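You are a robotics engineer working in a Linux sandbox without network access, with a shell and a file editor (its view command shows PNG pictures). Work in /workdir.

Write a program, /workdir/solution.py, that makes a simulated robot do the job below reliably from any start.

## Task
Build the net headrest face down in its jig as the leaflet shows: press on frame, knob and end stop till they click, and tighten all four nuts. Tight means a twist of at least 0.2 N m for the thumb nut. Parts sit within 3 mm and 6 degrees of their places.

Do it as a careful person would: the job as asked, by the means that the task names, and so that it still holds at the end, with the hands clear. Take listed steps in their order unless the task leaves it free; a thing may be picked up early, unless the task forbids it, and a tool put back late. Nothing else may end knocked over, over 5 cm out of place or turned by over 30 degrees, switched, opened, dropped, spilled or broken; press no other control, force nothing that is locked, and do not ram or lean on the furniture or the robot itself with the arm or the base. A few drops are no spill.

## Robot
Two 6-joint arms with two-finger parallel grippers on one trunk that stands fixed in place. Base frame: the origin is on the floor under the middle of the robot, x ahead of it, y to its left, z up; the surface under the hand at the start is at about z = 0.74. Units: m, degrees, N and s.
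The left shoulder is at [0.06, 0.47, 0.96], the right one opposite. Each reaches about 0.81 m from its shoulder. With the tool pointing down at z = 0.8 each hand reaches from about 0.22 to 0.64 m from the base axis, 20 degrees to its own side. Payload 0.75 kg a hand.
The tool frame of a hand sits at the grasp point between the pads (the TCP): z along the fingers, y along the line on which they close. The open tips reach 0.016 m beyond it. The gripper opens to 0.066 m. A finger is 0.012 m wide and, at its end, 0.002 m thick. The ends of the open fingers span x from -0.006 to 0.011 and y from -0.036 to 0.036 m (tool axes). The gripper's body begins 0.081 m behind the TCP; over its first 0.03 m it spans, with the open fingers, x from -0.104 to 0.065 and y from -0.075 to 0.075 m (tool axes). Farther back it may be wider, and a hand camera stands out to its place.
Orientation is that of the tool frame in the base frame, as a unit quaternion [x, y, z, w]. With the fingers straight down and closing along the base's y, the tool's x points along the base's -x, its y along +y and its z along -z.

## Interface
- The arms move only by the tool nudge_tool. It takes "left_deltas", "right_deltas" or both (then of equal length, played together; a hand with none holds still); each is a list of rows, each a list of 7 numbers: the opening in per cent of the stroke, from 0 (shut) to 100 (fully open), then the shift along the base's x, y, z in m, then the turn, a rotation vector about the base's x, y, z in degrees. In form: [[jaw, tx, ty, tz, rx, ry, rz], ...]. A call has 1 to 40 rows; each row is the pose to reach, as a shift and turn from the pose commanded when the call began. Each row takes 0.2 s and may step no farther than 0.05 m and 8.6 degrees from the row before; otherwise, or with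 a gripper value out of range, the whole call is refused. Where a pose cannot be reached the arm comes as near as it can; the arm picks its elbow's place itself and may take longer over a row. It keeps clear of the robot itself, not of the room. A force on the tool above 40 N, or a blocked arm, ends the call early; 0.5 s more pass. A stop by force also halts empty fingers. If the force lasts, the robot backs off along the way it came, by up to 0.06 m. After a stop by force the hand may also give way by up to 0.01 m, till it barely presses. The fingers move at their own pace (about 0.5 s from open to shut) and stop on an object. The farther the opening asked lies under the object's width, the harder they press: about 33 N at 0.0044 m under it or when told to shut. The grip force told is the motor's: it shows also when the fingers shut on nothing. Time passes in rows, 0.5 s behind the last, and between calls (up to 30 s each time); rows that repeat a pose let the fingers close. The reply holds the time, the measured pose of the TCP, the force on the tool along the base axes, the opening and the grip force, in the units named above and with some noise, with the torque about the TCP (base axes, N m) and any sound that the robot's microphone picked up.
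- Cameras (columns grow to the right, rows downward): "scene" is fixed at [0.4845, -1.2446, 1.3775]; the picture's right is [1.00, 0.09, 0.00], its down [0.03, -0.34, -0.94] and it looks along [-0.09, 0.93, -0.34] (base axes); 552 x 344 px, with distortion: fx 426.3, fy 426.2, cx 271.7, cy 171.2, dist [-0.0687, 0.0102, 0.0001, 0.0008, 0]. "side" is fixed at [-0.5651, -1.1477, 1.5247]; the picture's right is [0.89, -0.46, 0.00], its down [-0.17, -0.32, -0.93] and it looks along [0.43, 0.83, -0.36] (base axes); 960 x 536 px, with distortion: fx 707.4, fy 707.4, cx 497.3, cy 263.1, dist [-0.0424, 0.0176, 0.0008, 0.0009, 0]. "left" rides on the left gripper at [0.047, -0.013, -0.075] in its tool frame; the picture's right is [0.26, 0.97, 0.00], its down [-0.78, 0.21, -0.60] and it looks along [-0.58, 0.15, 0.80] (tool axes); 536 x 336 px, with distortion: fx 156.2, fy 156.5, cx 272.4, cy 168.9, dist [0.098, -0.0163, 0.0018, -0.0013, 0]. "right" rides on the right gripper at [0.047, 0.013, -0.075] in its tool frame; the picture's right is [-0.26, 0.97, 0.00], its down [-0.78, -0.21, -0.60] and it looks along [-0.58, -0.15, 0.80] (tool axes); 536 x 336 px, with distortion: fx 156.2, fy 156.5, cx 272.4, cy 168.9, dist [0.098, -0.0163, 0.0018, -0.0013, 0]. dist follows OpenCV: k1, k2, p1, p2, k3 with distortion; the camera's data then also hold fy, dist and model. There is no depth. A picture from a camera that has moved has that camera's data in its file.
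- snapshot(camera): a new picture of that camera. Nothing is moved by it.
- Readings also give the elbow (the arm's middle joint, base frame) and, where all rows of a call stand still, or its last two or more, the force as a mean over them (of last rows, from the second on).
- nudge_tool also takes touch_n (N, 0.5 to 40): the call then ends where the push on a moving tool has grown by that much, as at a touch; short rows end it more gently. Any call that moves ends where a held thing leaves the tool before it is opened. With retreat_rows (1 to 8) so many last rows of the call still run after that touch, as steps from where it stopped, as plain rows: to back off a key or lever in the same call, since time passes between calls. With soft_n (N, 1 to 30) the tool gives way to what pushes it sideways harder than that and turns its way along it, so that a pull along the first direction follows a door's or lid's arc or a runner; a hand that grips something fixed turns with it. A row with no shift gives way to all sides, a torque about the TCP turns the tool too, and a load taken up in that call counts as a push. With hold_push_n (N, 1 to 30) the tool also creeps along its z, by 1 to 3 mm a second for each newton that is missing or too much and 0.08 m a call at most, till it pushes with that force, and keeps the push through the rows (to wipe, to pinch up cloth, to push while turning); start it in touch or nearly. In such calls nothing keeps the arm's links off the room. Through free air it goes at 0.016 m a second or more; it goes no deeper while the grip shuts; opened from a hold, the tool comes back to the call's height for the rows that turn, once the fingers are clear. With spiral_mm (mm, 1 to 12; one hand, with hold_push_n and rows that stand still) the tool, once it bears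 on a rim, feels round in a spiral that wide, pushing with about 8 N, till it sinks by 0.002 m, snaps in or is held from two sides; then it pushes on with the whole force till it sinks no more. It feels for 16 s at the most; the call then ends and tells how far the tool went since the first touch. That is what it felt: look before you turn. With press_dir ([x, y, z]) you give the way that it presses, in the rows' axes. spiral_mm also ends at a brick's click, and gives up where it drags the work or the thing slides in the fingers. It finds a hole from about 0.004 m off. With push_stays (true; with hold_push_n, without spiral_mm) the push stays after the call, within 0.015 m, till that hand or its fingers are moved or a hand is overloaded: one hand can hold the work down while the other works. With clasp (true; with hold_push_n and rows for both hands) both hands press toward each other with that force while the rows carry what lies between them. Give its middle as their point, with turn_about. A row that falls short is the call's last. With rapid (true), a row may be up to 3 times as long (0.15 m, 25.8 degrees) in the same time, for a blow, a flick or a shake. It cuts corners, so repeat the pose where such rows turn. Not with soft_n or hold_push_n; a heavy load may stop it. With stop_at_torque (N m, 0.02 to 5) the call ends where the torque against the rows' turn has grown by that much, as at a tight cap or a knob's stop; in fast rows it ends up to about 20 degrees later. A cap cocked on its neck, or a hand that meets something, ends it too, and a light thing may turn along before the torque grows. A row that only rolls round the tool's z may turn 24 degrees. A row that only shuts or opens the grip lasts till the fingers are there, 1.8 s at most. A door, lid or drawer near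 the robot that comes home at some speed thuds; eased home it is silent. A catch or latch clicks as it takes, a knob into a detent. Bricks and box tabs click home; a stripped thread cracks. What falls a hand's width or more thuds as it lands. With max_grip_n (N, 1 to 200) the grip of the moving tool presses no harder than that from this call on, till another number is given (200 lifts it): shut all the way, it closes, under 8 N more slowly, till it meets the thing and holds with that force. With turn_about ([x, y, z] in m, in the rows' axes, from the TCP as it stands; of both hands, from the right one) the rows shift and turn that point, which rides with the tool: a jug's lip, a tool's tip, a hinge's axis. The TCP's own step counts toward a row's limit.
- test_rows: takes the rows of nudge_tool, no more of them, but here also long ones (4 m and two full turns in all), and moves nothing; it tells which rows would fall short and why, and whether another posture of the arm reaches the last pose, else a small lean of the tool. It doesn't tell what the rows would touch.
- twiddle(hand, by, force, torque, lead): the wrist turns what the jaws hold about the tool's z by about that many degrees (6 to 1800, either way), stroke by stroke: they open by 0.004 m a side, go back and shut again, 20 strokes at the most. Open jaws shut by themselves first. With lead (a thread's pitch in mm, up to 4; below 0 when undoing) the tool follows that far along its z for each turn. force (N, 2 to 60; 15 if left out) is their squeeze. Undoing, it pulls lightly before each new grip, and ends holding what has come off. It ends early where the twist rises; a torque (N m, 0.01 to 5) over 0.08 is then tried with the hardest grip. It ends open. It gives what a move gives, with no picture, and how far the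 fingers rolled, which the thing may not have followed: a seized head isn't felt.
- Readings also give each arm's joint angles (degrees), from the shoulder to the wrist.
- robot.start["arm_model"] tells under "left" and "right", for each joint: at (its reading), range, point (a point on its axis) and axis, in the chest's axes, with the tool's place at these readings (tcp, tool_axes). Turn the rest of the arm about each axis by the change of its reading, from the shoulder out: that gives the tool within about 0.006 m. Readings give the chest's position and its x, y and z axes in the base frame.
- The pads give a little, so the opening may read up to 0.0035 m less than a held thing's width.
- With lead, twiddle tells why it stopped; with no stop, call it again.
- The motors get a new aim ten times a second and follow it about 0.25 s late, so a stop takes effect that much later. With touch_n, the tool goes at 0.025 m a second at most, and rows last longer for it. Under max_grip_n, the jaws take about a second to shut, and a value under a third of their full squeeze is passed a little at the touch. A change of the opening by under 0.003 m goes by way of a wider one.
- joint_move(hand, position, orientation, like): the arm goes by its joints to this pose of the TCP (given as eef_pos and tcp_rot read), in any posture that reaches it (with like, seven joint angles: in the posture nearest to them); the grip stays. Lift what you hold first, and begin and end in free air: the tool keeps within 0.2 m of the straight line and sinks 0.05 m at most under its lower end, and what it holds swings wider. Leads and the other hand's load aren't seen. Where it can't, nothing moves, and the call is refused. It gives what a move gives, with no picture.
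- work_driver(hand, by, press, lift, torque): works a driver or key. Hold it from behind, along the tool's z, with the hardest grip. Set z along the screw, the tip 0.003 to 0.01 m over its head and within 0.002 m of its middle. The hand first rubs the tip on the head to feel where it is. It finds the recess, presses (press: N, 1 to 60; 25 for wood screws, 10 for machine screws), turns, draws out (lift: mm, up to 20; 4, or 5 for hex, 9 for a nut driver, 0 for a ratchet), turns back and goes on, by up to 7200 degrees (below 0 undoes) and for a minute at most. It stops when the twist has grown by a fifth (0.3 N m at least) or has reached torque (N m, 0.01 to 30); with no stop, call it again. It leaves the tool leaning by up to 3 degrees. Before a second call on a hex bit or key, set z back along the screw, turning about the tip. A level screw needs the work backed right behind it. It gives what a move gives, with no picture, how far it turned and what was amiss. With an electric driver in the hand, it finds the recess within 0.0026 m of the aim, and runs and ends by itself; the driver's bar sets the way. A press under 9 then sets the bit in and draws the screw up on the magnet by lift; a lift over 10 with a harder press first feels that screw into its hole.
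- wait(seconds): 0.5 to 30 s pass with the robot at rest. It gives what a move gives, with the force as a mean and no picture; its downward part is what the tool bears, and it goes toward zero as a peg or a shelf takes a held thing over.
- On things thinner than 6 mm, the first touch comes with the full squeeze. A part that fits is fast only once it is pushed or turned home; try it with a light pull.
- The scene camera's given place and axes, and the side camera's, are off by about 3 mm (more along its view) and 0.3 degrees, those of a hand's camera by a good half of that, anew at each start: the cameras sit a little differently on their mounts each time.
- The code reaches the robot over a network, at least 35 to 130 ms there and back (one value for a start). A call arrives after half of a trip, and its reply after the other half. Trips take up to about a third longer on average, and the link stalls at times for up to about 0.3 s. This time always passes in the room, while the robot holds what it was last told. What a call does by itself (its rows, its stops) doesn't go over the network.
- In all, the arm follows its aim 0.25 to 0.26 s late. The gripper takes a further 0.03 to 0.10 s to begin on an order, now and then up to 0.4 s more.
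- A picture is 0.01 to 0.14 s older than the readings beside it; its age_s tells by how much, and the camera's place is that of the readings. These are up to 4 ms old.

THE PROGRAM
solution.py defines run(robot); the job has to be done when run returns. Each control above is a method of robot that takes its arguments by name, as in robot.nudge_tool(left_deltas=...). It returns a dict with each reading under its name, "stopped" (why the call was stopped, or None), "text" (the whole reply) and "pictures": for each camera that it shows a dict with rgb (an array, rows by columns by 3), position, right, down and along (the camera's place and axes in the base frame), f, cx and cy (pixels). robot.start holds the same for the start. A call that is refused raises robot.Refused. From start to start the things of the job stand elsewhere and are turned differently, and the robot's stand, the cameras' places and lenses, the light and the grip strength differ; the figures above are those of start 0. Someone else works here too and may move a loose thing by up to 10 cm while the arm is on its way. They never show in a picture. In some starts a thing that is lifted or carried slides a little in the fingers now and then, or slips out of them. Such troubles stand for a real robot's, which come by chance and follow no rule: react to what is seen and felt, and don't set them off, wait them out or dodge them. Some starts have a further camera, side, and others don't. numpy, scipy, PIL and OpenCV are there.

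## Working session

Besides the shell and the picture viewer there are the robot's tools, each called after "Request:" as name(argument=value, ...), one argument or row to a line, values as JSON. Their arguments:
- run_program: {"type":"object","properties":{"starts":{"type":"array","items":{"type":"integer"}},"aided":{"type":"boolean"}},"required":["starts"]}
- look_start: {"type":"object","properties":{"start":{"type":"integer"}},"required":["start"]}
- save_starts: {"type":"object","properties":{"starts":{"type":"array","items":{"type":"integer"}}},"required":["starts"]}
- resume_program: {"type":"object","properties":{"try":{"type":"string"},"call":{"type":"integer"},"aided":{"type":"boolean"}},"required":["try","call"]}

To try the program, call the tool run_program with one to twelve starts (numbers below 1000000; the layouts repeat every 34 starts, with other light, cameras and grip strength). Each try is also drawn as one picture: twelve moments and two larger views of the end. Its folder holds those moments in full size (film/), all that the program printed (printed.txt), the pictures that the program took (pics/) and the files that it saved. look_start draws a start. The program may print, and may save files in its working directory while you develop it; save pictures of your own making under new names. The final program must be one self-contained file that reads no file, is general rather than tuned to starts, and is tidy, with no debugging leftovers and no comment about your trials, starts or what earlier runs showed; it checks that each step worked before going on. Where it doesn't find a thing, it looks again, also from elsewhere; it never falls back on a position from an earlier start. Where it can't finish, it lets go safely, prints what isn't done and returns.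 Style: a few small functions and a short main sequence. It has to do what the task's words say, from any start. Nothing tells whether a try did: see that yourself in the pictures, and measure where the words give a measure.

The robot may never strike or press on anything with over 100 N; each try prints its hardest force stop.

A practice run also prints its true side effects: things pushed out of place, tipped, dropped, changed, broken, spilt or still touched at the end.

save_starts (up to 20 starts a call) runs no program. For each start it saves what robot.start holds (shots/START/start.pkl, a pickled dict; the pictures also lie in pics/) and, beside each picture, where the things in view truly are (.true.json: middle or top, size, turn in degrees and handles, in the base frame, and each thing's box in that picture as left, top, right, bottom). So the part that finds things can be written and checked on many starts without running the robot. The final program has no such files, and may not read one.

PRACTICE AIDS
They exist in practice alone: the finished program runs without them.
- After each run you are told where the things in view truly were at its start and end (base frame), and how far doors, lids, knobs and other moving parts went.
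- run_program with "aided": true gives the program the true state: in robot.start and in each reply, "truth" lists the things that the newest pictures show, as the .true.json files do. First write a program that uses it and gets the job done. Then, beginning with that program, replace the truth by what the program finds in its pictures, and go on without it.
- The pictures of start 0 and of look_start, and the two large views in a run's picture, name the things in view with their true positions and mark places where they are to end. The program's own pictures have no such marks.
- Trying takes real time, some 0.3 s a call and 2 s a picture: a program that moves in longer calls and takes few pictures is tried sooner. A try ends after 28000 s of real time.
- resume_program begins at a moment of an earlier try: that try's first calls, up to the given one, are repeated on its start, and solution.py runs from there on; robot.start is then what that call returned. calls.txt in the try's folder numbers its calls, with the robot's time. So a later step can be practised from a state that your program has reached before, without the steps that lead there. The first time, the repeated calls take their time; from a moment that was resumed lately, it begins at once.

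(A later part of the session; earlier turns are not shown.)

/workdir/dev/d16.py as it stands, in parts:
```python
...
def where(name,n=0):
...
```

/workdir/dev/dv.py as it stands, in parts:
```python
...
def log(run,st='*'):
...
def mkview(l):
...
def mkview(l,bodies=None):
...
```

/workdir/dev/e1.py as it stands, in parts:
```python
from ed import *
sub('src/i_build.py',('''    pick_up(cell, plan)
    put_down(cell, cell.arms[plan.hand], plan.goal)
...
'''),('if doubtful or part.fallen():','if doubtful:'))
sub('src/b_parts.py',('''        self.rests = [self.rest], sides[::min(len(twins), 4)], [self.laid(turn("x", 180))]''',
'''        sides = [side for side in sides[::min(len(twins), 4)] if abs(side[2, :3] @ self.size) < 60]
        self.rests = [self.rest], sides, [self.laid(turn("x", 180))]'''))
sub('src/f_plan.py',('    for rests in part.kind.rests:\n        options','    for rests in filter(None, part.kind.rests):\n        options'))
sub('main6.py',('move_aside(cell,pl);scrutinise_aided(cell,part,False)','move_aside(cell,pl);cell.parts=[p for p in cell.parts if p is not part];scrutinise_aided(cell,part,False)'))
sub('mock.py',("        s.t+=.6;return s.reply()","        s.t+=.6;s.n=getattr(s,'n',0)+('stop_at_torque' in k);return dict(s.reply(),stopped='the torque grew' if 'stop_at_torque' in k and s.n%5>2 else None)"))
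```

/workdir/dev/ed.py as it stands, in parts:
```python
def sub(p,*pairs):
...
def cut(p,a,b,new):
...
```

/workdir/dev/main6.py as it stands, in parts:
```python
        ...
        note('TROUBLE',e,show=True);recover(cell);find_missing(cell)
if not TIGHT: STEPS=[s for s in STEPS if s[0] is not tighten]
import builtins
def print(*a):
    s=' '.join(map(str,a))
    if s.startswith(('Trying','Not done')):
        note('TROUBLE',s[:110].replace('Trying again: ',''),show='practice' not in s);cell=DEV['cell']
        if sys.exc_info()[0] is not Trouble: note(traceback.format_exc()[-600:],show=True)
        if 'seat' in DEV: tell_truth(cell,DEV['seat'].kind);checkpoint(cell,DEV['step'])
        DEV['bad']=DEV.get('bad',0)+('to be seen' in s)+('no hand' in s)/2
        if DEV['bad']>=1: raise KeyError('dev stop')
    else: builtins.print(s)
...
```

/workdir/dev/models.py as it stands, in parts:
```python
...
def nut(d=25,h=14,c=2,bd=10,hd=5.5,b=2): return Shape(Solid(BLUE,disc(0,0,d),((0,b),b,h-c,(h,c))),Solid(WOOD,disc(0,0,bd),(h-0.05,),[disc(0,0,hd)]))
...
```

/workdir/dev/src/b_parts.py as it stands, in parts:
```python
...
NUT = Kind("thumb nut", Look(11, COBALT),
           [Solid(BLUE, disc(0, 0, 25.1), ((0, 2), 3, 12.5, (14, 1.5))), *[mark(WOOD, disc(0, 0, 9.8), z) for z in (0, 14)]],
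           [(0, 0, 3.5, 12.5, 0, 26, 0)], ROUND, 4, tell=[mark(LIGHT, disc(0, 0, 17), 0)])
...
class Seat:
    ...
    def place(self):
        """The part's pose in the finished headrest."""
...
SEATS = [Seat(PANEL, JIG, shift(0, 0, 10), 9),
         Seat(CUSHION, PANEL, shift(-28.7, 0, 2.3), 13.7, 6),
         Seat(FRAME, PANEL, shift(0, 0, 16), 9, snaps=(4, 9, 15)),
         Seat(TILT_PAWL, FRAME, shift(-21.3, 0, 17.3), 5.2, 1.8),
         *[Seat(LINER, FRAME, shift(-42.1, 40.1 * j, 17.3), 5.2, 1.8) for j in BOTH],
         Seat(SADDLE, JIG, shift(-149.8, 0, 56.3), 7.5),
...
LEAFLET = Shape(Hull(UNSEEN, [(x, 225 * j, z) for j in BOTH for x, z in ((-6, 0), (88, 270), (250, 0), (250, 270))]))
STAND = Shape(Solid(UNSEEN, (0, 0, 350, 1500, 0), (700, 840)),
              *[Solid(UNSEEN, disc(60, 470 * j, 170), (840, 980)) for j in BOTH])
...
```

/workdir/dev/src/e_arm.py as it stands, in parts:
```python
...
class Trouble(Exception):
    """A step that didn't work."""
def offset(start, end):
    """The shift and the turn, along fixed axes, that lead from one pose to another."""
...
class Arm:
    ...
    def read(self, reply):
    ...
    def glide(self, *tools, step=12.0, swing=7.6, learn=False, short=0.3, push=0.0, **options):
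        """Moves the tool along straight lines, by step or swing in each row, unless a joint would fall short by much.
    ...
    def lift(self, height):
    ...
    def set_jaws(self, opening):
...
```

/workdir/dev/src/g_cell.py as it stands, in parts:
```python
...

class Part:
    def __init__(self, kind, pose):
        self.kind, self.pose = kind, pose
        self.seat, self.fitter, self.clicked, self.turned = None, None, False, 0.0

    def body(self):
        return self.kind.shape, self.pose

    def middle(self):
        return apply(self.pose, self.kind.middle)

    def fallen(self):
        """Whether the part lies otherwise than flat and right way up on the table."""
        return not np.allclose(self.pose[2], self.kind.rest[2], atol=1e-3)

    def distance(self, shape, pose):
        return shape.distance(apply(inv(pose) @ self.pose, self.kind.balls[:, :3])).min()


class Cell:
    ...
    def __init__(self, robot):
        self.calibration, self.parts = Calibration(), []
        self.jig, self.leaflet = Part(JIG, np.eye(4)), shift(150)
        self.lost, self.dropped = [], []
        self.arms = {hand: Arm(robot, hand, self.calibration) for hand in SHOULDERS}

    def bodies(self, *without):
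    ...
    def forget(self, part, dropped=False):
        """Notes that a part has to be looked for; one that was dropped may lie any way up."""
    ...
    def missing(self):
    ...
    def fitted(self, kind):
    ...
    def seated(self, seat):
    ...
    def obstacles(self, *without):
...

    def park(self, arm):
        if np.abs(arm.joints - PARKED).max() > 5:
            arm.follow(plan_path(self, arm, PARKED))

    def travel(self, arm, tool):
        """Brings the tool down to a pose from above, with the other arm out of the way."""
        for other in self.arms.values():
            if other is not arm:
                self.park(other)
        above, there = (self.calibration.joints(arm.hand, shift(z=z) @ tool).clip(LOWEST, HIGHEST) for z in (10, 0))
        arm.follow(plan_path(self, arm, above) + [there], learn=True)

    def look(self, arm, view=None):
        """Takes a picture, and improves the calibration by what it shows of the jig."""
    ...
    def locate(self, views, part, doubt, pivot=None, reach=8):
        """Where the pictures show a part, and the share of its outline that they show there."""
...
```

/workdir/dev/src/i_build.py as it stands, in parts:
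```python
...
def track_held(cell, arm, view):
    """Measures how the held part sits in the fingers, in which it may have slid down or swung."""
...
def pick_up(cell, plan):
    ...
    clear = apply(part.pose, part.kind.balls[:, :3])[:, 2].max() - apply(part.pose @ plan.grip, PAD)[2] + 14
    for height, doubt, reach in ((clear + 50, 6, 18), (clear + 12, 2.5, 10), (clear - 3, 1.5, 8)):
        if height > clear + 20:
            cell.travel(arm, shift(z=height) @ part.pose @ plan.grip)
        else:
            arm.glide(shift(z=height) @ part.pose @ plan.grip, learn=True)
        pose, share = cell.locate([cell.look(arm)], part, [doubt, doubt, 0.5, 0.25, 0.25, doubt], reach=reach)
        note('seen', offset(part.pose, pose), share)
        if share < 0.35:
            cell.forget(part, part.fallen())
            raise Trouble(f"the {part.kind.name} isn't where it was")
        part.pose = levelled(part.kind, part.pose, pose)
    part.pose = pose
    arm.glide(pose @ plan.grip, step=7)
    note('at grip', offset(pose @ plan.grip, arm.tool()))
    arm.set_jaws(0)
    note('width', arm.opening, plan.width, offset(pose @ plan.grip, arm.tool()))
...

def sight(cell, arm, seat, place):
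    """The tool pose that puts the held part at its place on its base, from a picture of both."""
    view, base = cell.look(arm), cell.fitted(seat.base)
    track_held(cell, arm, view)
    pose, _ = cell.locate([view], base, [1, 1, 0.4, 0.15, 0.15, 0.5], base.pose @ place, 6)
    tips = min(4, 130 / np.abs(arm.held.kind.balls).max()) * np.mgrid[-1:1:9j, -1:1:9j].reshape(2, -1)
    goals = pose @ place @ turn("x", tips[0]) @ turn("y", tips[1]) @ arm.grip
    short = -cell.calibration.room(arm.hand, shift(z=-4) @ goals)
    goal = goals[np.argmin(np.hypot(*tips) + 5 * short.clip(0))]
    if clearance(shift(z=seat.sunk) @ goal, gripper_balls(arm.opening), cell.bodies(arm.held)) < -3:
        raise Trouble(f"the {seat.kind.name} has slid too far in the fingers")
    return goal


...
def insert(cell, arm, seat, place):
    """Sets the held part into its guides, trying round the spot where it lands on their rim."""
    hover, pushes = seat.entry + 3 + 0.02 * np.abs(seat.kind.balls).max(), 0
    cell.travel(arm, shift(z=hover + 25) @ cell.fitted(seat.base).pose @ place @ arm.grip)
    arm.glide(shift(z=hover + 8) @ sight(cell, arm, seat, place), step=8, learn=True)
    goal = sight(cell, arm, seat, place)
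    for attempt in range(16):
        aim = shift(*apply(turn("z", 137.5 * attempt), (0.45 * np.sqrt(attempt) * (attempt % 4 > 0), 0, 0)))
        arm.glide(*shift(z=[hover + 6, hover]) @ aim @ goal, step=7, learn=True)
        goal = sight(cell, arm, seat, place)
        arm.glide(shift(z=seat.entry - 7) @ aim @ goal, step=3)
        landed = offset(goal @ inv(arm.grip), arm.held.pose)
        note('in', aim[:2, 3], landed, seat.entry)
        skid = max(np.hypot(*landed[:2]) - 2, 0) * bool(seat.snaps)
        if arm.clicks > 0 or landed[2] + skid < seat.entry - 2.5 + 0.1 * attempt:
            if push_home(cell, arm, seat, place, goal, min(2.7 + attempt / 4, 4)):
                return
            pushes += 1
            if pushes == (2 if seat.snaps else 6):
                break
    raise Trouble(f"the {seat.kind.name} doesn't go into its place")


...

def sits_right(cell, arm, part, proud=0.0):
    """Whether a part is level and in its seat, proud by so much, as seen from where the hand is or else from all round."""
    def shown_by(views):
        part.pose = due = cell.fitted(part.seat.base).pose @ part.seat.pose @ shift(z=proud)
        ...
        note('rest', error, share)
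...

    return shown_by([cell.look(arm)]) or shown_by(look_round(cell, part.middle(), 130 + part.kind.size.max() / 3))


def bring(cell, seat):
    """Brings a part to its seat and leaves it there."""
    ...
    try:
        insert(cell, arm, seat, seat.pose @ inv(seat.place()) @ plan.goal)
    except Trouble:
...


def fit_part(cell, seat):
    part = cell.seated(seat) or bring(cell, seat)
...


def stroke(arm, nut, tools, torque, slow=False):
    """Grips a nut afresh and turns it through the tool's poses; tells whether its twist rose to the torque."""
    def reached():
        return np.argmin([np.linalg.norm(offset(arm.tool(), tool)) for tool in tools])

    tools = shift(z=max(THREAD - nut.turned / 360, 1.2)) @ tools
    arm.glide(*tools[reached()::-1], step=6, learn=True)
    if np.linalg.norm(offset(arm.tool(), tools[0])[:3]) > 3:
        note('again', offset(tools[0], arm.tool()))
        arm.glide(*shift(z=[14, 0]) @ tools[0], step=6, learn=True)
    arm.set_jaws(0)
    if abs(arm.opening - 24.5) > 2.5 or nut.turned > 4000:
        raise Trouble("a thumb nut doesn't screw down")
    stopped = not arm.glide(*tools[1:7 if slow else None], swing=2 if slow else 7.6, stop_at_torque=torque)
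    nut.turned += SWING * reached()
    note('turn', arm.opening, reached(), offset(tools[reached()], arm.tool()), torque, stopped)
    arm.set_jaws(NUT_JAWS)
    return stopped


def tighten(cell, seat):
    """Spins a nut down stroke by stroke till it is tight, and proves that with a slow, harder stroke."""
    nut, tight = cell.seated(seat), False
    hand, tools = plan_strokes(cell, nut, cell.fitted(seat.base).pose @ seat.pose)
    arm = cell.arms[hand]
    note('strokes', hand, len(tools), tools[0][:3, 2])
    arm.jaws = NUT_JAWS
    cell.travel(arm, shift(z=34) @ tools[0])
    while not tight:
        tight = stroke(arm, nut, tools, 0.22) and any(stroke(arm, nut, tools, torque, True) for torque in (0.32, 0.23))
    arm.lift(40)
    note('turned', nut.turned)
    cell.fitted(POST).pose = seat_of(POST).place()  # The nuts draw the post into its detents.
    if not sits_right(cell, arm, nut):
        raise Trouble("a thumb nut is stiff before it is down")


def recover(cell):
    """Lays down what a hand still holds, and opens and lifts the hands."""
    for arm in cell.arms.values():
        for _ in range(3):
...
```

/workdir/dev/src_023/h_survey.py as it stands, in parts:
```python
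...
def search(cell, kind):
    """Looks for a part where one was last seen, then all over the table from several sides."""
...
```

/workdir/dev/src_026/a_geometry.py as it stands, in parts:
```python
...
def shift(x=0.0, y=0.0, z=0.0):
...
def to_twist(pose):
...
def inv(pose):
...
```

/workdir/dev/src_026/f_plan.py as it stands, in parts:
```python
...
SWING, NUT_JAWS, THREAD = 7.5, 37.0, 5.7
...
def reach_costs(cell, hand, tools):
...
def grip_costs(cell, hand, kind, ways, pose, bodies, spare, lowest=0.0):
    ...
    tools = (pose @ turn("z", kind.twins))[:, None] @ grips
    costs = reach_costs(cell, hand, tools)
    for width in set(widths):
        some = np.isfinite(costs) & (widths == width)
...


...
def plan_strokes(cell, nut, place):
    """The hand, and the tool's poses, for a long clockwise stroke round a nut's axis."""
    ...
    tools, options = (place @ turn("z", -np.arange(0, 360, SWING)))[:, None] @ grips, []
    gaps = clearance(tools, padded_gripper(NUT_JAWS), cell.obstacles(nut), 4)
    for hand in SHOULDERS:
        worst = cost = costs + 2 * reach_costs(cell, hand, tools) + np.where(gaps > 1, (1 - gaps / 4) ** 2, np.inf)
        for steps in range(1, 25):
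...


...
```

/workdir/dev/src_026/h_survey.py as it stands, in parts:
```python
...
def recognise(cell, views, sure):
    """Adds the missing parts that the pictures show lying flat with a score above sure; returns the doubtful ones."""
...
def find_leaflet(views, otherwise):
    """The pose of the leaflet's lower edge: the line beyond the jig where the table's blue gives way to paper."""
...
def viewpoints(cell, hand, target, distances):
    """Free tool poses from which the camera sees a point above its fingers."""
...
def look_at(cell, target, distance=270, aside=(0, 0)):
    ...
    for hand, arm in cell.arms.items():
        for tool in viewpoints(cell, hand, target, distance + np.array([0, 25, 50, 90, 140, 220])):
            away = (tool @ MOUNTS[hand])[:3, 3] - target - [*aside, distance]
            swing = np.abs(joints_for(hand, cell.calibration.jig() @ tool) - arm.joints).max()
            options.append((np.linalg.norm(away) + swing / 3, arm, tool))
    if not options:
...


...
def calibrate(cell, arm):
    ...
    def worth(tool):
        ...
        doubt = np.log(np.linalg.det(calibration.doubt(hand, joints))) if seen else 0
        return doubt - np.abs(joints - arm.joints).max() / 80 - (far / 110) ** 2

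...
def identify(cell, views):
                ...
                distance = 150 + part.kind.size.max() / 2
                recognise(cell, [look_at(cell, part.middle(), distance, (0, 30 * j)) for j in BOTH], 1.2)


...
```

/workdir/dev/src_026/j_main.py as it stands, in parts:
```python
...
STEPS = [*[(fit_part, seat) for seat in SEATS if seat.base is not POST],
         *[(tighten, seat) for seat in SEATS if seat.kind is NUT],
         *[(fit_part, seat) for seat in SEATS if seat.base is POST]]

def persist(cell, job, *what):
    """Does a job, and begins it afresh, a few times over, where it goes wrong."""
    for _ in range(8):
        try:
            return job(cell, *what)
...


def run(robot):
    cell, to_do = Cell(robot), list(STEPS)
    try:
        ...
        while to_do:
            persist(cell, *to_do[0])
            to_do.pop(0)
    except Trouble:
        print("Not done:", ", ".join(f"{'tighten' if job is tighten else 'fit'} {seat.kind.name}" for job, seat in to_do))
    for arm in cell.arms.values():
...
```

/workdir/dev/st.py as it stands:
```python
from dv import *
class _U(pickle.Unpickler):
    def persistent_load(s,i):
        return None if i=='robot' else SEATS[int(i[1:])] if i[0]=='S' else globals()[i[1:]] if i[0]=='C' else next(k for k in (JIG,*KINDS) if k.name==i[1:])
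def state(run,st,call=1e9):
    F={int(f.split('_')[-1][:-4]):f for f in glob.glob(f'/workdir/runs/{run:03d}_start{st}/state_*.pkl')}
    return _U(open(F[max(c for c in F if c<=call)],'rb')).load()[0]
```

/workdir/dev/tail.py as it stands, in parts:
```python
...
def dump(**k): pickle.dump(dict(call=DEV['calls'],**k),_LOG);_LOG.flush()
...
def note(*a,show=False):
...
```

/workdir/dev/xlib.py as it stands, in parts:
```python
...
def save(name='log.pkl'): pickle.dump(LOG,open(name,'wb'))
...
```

View /workdir/dev/m.png

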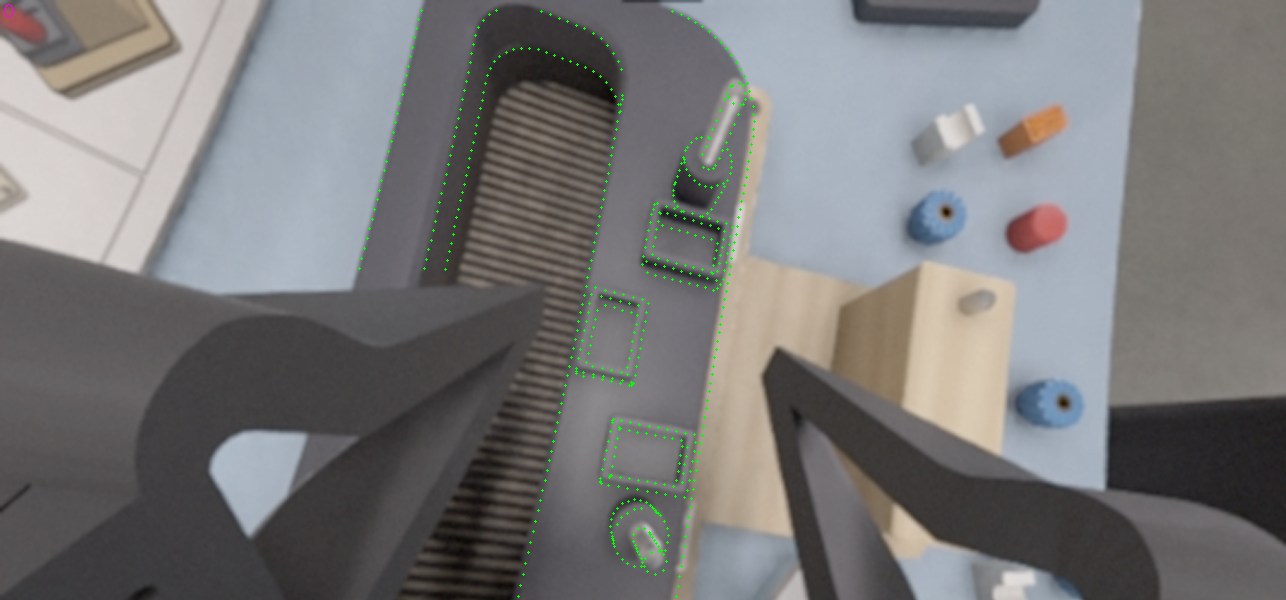

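```bash
cd /workdir/dev; cat > fr.py <<'E'
from st import *
import re
def frame_cases(pat):
    D=[]
    for f in sorted(glob.glob(f'/workdir/runs/{pat}/log.pkl')):
        run,s=map(int,re.search(r'(\d+)_start(\d+)/',f).groups());L=log(run,s);J=None;tr=None;n=0;last=None
        for l in L:
            if l['kind']=='survey': J=np.r_[np.array([t for t in l['truth'] if t['name']=='headrest post'][0]['centre'][:2])*1e3+[47,395],740]
            if l['kind']=='snapshot' and J is not None: tr=next((np.r_[(np.array(t['centre'])*1e3-J)[:2],t['yaw']+90] for t in l['r'].get('truth') or [] if t['name']=='headrest frame'),tr)
            if l['kind']=='view': V=l
            if l['kind']=='fit' and l['bodies'][0][0]=='frame' and (l['by'][-2]=='sight' or l['by'][-2]=='shown_by' and l['doubt'][2]<.1):
                key=(*l['pivot'][:2,3].round(-1),l['by'][-2],round(l['pivot'][2,3],-1));n=n+1 if key==last else 0;last=key
                if n==(2 if l['by'][-2]=='sight' else 0): D.append(dict(run=run,s=s,fit=l,view=V,true=tr))
    return D
if __name__=='__main__':
    D=frame_cases('02[4-6]_start*');pickle.dump(D,open('frames.pkl','wb'));print(len(D))
    for d in D:
        f=d['fit']
        if d['s'] in (56,37): print(d['s'],f['call'],d['view']['hand'][0],f['pivot'][:3,3].round(),to_twist(f['move']@f['bodies'][0][1]).round(1),round(f['share'],2),d['true'])
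E
python fr.py
```

```text
127
37 228 r [-21.   3.  43.] [ 1.9  2.6 25.5  0.  -0.2  0.5] 0.64 [0. 1. 0.]
37 251 r [-41. -37.  43.] [ 1.4  1.8 26.7  0.2  0.1  0.5] 0.55 [0. 1. 0.]
37 276 l [-42.  43.  43.] [ 0.8  0.3 25.9 -0.3  0.1  0.1] 0.59 [1. 1. 0.]
37 347 r [-42.   3.  46.] [ 1.7  1.4 26.  -0.   0.1  0.1] 0.5 [1. 1. 0.]
37 369 r [-41. -50.  59.] [ 1.4  2.  26.4  0.   0.1  0.3] 0.53 [1. 1. 0.]
37 410 l [-42.  55.  59.] [ 0.4  0.7 25.7 -0.   0.1  0.2] 0.72 [1. 1. 0.]
37 459 r [-41. -62.  72.] [ 1.2  1.3 25.9 -0.1 -0.   0.3] 0.55 [1. 1. 0.]
37 484 l [-42.  67.  72.] [ 0.8  0.5 25.2 -0.   0.1  0.2] 0.7 [1. 1. 0.]
56 178 l [ 0. -0. 55.] [ 0.9 -1.8 26.   0.   0.  -0.2] 0.5 [ 1. -1.  0.]
56 195 l [-20.  -2.  43.] [ 0.8 -1.3 25.8  0.1 -0.  -0.1] 0.56 [ 1. -1.  0.]
56 221 r [-41. -42.  43.] [ 0.3  0.4 25.9  0.1  0.1  0. ] 0.56 [0. 0. 0.]
56 245 l [-41.  38.  43.] [ 1.1 -0.1 25.9  0.1  0.1  0.1] 0.61 [1. 0. 0.]
56 397 r [-41.  -2.  46.] [ 1.3  0.3 26.  -0.1  0.  -0.2] 0.52 [1. 0. 0.]
56 436 r [-41. -54.  59.] [ 1.3  0.7 25.4 -0.   0.2 -0.2] 0.61 [1. 0. 0.]
56 611 l [-41.  51.  59.] [ 1.7  0.5 25.1  0.2  0.2  0.1] 0.54 [1. 1. 0.]
56 661 r [-41. -66.  72.] [ 1.   0.9 26.1  0.1  0.1  0.1] 0.54 [1. 1. 0.]
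56 684 l [-41.  63.  72.] [ 0.8  0.3 25.3  0.1  0.2 -0.1] 0.52 [1. 1. 0.]
```

```bash
cd /workdir; ls dev/*.png | head -20
```

```text
dev/leaflet.png
dev/leaflet_flat.png
dev/m.png
```

```bash
cd /workdir; python -c "
from PIL import Image
im=Image.open('dev/leaflet_flat.png');print(im.size);im.thumbnail((1100,700));im.save('dev/m.png')"
```

```text
(5000, 3150)
```

View /workdir/dev/m.png

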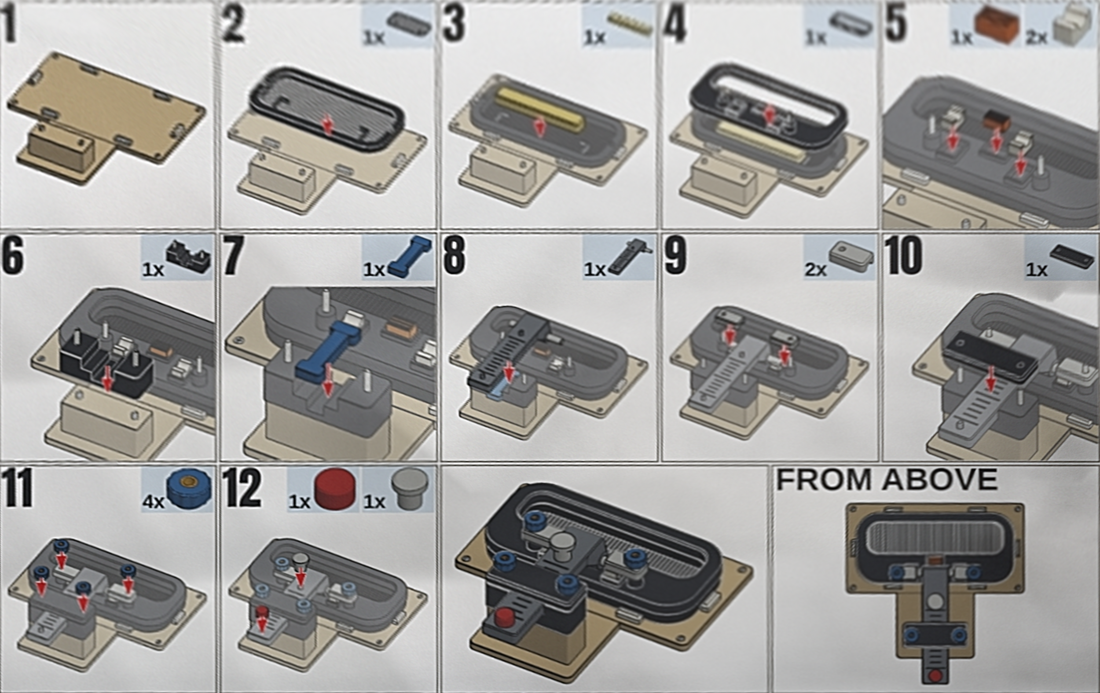

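```bash
cd /workdir/dev; cat > e.py <<'E'
from ed import *
sub('src/b_parts.py',('(0, 0, 350, 1500, 0), (700, 840)','(0, 0, 385, 1500, 0), (700, 852)'))
sub('src/g_cell.py',('''    def distance(self, shape, pose):''','''    def proud(self):
        """How far a nut still stands above its seat, going by its turns."""
        return max(THREAD - self.turned / 360, 0) * (self.kind is NUT)

    def distance(self, shape, pose):'''),
 ('self.lost, self.dropped = [], []','self.lost, self.dropped, self.visited = [], [], []'),
 ('''    def park(self, arm):''','''    def repeats(self, hand, tools):
        """For each tool pose, about how often the hand has been over that place in this step already."""
        return sum(np.exp(-np.square((tools - tool)[..., :3, :] * NEARNESS).sum((-2, -1)))
                   for other, tool in self.visited if other == hand)

    def park(self, arm):'''),
 ('''                self.park(other)
''','''                self.park(other)
        self.visited.append((arm.hand, tool))
'''),
 ('class Part:','NEARNESS = np.c_[np.full((3, 3), 4), (1 / 30, 1 / 30, 0)]\n\n\nclass Part:'))
sub('src/f_plan.py',('    costs = reach_costs(cell, hand, tools)\n    for width','    costs = reach_costs(cell, hand, tools) + 1.5 * cell.repeats(hand, tools)\n    for width'),
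 ('worst = cost = costs + 2 * reach_costs(cell, hand, tools) + np.where(gaps > 1, (1 - gaps / 4) ** 2, np.inf)','worst = cost = costs + 2 * reach_costs(cell, hand, tools) + cramped'),
 ('''cell.obstacles(nut), 4)
''','''cell.obstacles(nut), 4)
    cramped = np.where(gaps > 1, (1 - gaps / 4) ** 2, np.inf)
'''))
sub('src/h_survey.py',('''        for tool in viewpoints(cell, hand, target, distance + np.array([0, 25, 50, 90, 140, 220])):
''','''        tools = viewpoints(cell, hand, target, distance + np.array([0, 25, 50, 90, 140, 220]))
        for tool, repeats in zip(tools, cell.repeats(hand, tools) + np.zeros(len(tools))):
'''),('+ swing / 3, arm, tool','+ swing / 3 + 25 * repeats, arm, tool'),
 ('/ 80 - (far / 110) ** 2','/ 80 - (far / 110) ** 2 - 3 * cell.repeats(hand, tool)'))
sub('src/i_build.py',('if share < 0.35:','if share < 0.31 + part.kind.size.max() / 1400:'),
 ('''def sight(cell, arm, seat, place):
    """The tool pose that puts the held part at its place on its base, from a picture of both."""
    view, base = cell.look(arm), cell.fitted(seat.base)
    track_held(cell, arm, view)
    pose, _ = cell.locate([view], base, [1, 1, 0.4, 0.15, 0.15, 0.5], base.pose @ place, 6)
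''','''def find_seat(cell, views, seat):
    """Where the pictures show a seat, whose base has some play."""
    pose, _ = cell.locate(views, cell.fitted(seat.base), [1.1, 1.1, 0.4, 0.15, 0.15, 0.5], seat.place(), 6)
    return pose @ seat.pose


def sight(cell, arm, seat, twin):
    """The tool pose that puts the held part, turned by twin, into its seat, from a picture of both."""
    view = cell.look(arm)
    track_held(cell, arm, view)
'''),('goals = pose @ place @','goals = find_seat(cell, [view], seat) @ twin @'),('seat, place','seat, twin'),
 ('cell.fitted(seat.base).pose @ place @ arm.grip','seat.place() @ twin @ arm.grip'),('seat.pose @ inv(seat.place()) @ plan.goal','inv(seat.place()) @ plan.goal'))
cut('src/i_build.py','def sits_right','    return shown_by([','''def sits_right(cell, arm, part, proud):
    """Whether a part is level in its seat and proud by so much, seen from where the hand is or else from all round."""
    def shown_by(views):
        part.pose = due = find_seat(cell, views, part.seat) @ shift(z=proud)
        pose, share = cell.locate(views, part, [0.8, 0.8, 2.5, 3, 3, 1.5])
        error = offset(due @ shift(*part.kind.middle), pose @ shift(*part.kind.middle))
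        note('rest', error, share)
        part.pose = part.seat.place() @ shift(z=proud)
        return share > 0.4 and error[2] < 2.8 and np.hypot(*error[:2]) < 3.5 and np.abs(error[3:]).max() < 5

''')
cut('src/i_build.py','def fit_part','def recover','''def stroke(arm, nut, tools, torque, slow=False):
    """Grips a nut afresh and turns it through the tool's poses; tells whether its twist rose to the torque."""
    def reached():
        return np.argmin([np.linalg.norm(offset(arm.tool(), tool)) for tool in tools])

    tools, starting = shift(z=max(nut.proud(), 1.2)) @ tools, nut.turned < 450
    arm.glide(*tools[reached()::-1], step=6, learn=True)
    if np.linalg.norm(offset(arm.tool(), tools[0])[:3]) > 3:
        note('again', offset(tools[0], arm.tool()))
        arm.glide(*shift(z=[14, 0]) @ tools[0], step=6, learn=True)
    arm.set_jaws(0)
    if abs(arm.opening - 24.5) > 2.5 or nut.turned > 4000:
        raise Trouble("a thumb nut doesn't screw down")
    stopped = not arm.glide(*shift(z=-4 if starting else -1) @ tools[1:7 if slow else None], short=9,
                            swing=2 if slow else 3.8 if starting else 7.6, stop_at_torque=torque)
    nut.turned += SWING * reached()
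    note('turn', arm.opening, reached(), offset(tools[reached()], arm.tool()), torque, stopped)
    arm.set_jaws(NUT_JAWS)
    return stopped


def tighten(cell, nut):
    """Spins a nut down stroke by stroke till it is tight, and proves that with a slow, harder stroke."""
    hand, tools = plan_strokes(cell, nut, nut.seat.place())
    arm, tight = cell.arms[hand], False
    note('strokes', hand, len(tools), tools[0][:3, 2])
    arm.jaws = NUT_JAWS
    cell.travel(arm, shift(z=34) @ tools[0])
    tools = shift(*offset(nut.seat.place(), find_seat(cell, [cell.look(arm)], nut.seat))[:2]) @ tools
    while not tight:
        tight = stroke(arm, nut, tools, 0.22) and any(stroke(arm, nut, tools, torque, True) for torque in (0.32, 0.23))
    arm.lift(40)
    note('turned', nut.turned)
    if not sits_right(cell, arm, nut, 0):
        raise Trouble("a thumb nut is stiff before it is down")


def fit_part(cell, seat):
    part = cell.seated(seat) or bring(cell, seat)
    if not sits_right(cell, part.fitter, part, part.proud()) and not part.clicked:
        cell.forget(part, dropped=True)
        raise Trouble(f"the {part.kind.name} doesn't sit right")
    if part.kind is NUT:
        tighten(cell, part)


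''')
cut('src/j_main.py','STEPS =','def persist','')
sub('src/j_main.py',('''    for _ in range(8):
        try:''','''    cell.visited.clear()
    for _ in range(8):
        try:'''),('list(STEPS)','list(SEATS)'),('persist(cell, *to_do[0])','persist(cell, fit_part, to_do[0])'),
 ('''f"{'tighten' if job is tighten else 'fit'} {seat.kind.name}" for job, seat in to_do''','seat.kind.name for seat in to_do'),('Not done:','Not fitted:'))
sub('main6.py',("if not TIGHT: STEPS=[s for s in STEPS if s[0] is not tighten]","STEPS=[(fit_part,s) for s in SEATS]\nif not TIGHT: tighten=lambda *a:0"),("'Not done'","'Not fitted'"))
E
python e.py; python - <<'E'
import re
for s in (56,59,70):
    T=open(f'/workdir/runs/026_start{s}/notes.txt').read().split('\n');name=''
    for l in T:
        if '== step' in l: name=l.split()[5]
        if name in('frame','knob','end') and (' down ' in l or 'snap' in l or ' pop' in l) or ' turned ' in l: print(s,name,l[:90])
E
```

```text
56 frame 174 463s REPLY nudge_tool None | heard: snap
56 frame 175 463s down [1.9 -0.8 2.9 -0.1 -1.5 0.2] 0.00 1
56 thumb 842 2053s turned 2280.00
56 thumb 928 2306s turned 2250.00
56 thumb 998 2534s turned 2220.00
56 thumb 1060 2744s turned 2212.50
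56 knob 1078 2776s REPLY nudge_tool None | heard: snap
56 knob 1080 2779s down [-1.2 -0.7 1.3 -1.7 1.1 0.3] 0.00 1
56 end 1102 2821s REPLY nudge_tool None | heard: snap
56 end 1103 2821s down [0.2 0.0 0.8 0.3 -0.4 0.4] 0.00 1
59 frame 143 375s down [4.4 -2.5 7.3 0.1 -0.5 -0.6] 0.00 0
59 frame 147 384s REPLY nudge_tool None | heard: snap
59 frame 148 384s down [0.7 -1.6 0.8 -0.4 0.5 0.2] 0.00 1
59 thumb 555 1207s turned 2250.00
59 thumb 645 1466s turned 2235.00
59 thumb 707 1684s turned 2220.00
59 thumb 769 1897s turned 2197.50
59 knob 788 1930s REPLY nudge_tool None | heard: snap
59 knob 789 1930s down [0.1 -0.5 1.2 -1.4 -0.9 0.2] 0.00 1
59 end 811 1972s REPLY nudge_tool None | heard: snap
59 end 812 1972s down [0.6 -0.0 0.4 0.4 -0.3 0.8] 0.00 1
70 frame 281 713s down [1.7 3.4 3.5 0.2 -0.6 0.9] 0.00 0
70 frame 286 721s down [1.4 4.0 5.0 0.8 -0.7 0.8] 0.00 0
70 frame 471 1196s down [5.7 1.0 7.8 -0.5 -3.8 -0.1] 0.00 0
70 frame 475 1205s REPLY nudge_tool None | heard: snap
70 frame 476 1205s down [1.5 1.4 -0.9 -0.7 -0.4 -0.5] 0.00 1
70 thumb 1019 2321s turned 2212.50
70 thumb 1181 2679s turned 2257.50
70 thumb 1256 2920s turned 2370.00
70 thumb 1358 3183s turned 2220.00
70 knob 1381 3224s REPLY nudge_tool None | heard: snap
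70 knob 1382 3224s down [0.4 0.3 0.8 0.6 -1.5 -0.2] 0.00 1
70 end 1402 3256s REPLY nudge_tool None | heard: snap
70 end 1404 3259s down [0.4 0.0 0.6 0.5 0.5 0.7] 0.00 1
```

```bash
cd /workdir/dev; cat > e.py <<'E'
from ed import *
sub('src/i_build.py',('''    if not sits_right(cell, part.fitter, part, part.proud()) and not part.clicked:''','''    if not (part.clicked or part.turned > 720 or sits_right(cell, part.fitter, part, part.proud())):'''))
E
python e.py; ./mk.sh main6.py "TIGHT=1;AIDED=0;MODES={}"; cat > q.py <<'E'
from st import *
for s in (62,70):
    L=log(26,s);c=state(26,s,45);V=[l for l in L if l['kind']=='view' and l['call']>42][:12];P={l['pic']:l for l in L if l['kind']=='fit'}
    V=[mkview(l,c.bodies()) for l in V];NOTES.clear();c.leaflet=find_leaflet(V,c.leaflet);recognise(c,V,1.35);r=recognise(c,V,1.35)
    print([(n[1][:5],round(float(n[2]),2)) for n in NOTES if n[0]=='found'],NOTES[0],[k.name for k in c.missing()],len(r))
E
python q.py; cat mockx.py | head -30; timeout 500 python mock.py 0 2>&1 | tail -5
```

```text
[('cover', 1.91), ('liner', 1.83), ('lift ', 1.77), ('cushi', 1.75), ('liner', 1.71), ('frame', 1.7), ('tilt ', 1.69), ('end s', 1.69), ('clamp', 1.68), ('net p', 1.66), ('clamp', 1.58), ('knob', 1.58), ('saddl', 1.58), ('post', 1.49), ('thumb', 1.47), ('thumb', 1.45), ('thumb', 1.37), ('thumb', 1.36)] ('leaflet', np.float64(1.0), array([161., -15.,   0.,   0.,   0.,  -8.])) [] 0
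[('cover', 1.85), ('liner', 1.8), ('net p', 1.77), ('cushi', 1.75), ('liner', 1.7), ('end s', 1.69), ('clamp', 1.65), ('lift ', 1.63), ('frame', 1.6), ('tilt ', 1.59), ('clamp', 1.57), ('saddl', 1.54), ('post', 1.41), ('knob', 1.41), ('thumb', 1.39), ('thumb', 1.37)] ('leaflet', np.float64(1.0), array([143.,   0.,   0.,   0.,   0.,   0.])) ['thumb nut'] 2

_n=Mock.nudge_tool;CNT=[0]
def nn(s,**k):
    r=_n(s,**k)
    if 'stop_at_torque' in k:
        CNT[0]+=1
        r['stopped']='torque grew' if CNT[0]%15 in (14,0) else None
    return r
Mock.nudge_tool=nn
_s=Mock.snapshot
def ss(s,camera):
    r=_s(s,camera if camera in SENSES else 'left');p=[t for t in s.start['truth'] if t['name']=='headrest post'][0]['centre']
    r['truth']=[dict(name='thumb nut',centre=[p[0]-.1,p[1]+y,.747],yaw=0,tilt=0,foot_top_z=[.74,.754]) for y in (.8,.85)];return r
Mock.snapshot=ss
def sj(view):
    p=[t for t in m.start['truth'] if t['name']=='headrest post'][0]['centre'];return 1,(np.array(p[:2])*1e3+[47-550,396])*(sys._getframe(1).f_code.co_name=='find_jig')
G['spot_jig']=sj
def ident(cell,views):
    T=m.start['truth']+ss(m,'left')['truth'];j=np.array([t for t in T if t['name']=='headrest post'][0]['centre'][:2])*1e3+[47,395]
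    cell.parts=[Part(NAMES[t['name']],shift(*-j,-740)@true_pose(t)) for t in T if t['name'] in NAMES]
G['identify']=ident;G['find_leaflet']=lambda v,o:shift(160)

_ph=G['push_home']
def ph(cell,arm,seat,*a):
    arm.clicks+=bool(seat.snaps);return _ph(cell,arm,seat,*a)
G['push_home']=ph
if 'true_part' in G: G['true_part']=lambda cell,V,lost:(lost,dict(tilt=tilt_of(lost.pose),foot_top_z=[.74]))
_pp=G['plan_path'];STAT=[]
def pp(cell,arm,goal):
    t=time.time();P=_pp(cell,arm,goal);t=time.time()-t;Q=np.array([arm.joints,*P]);c=cell.calibration
766 1725s ALL DONE
mock 0 done at 1731 s, cpu 94
```

```bash
cd /workdir/dev; sed -i 's/distance, (0, 30 \* j))/distance, (0, 50 * j))/' src/h_survey.py; ./mk.sh main6.py "TIGHT=1;AIDED=0;MODES={}"
```

```text
(no output)
```

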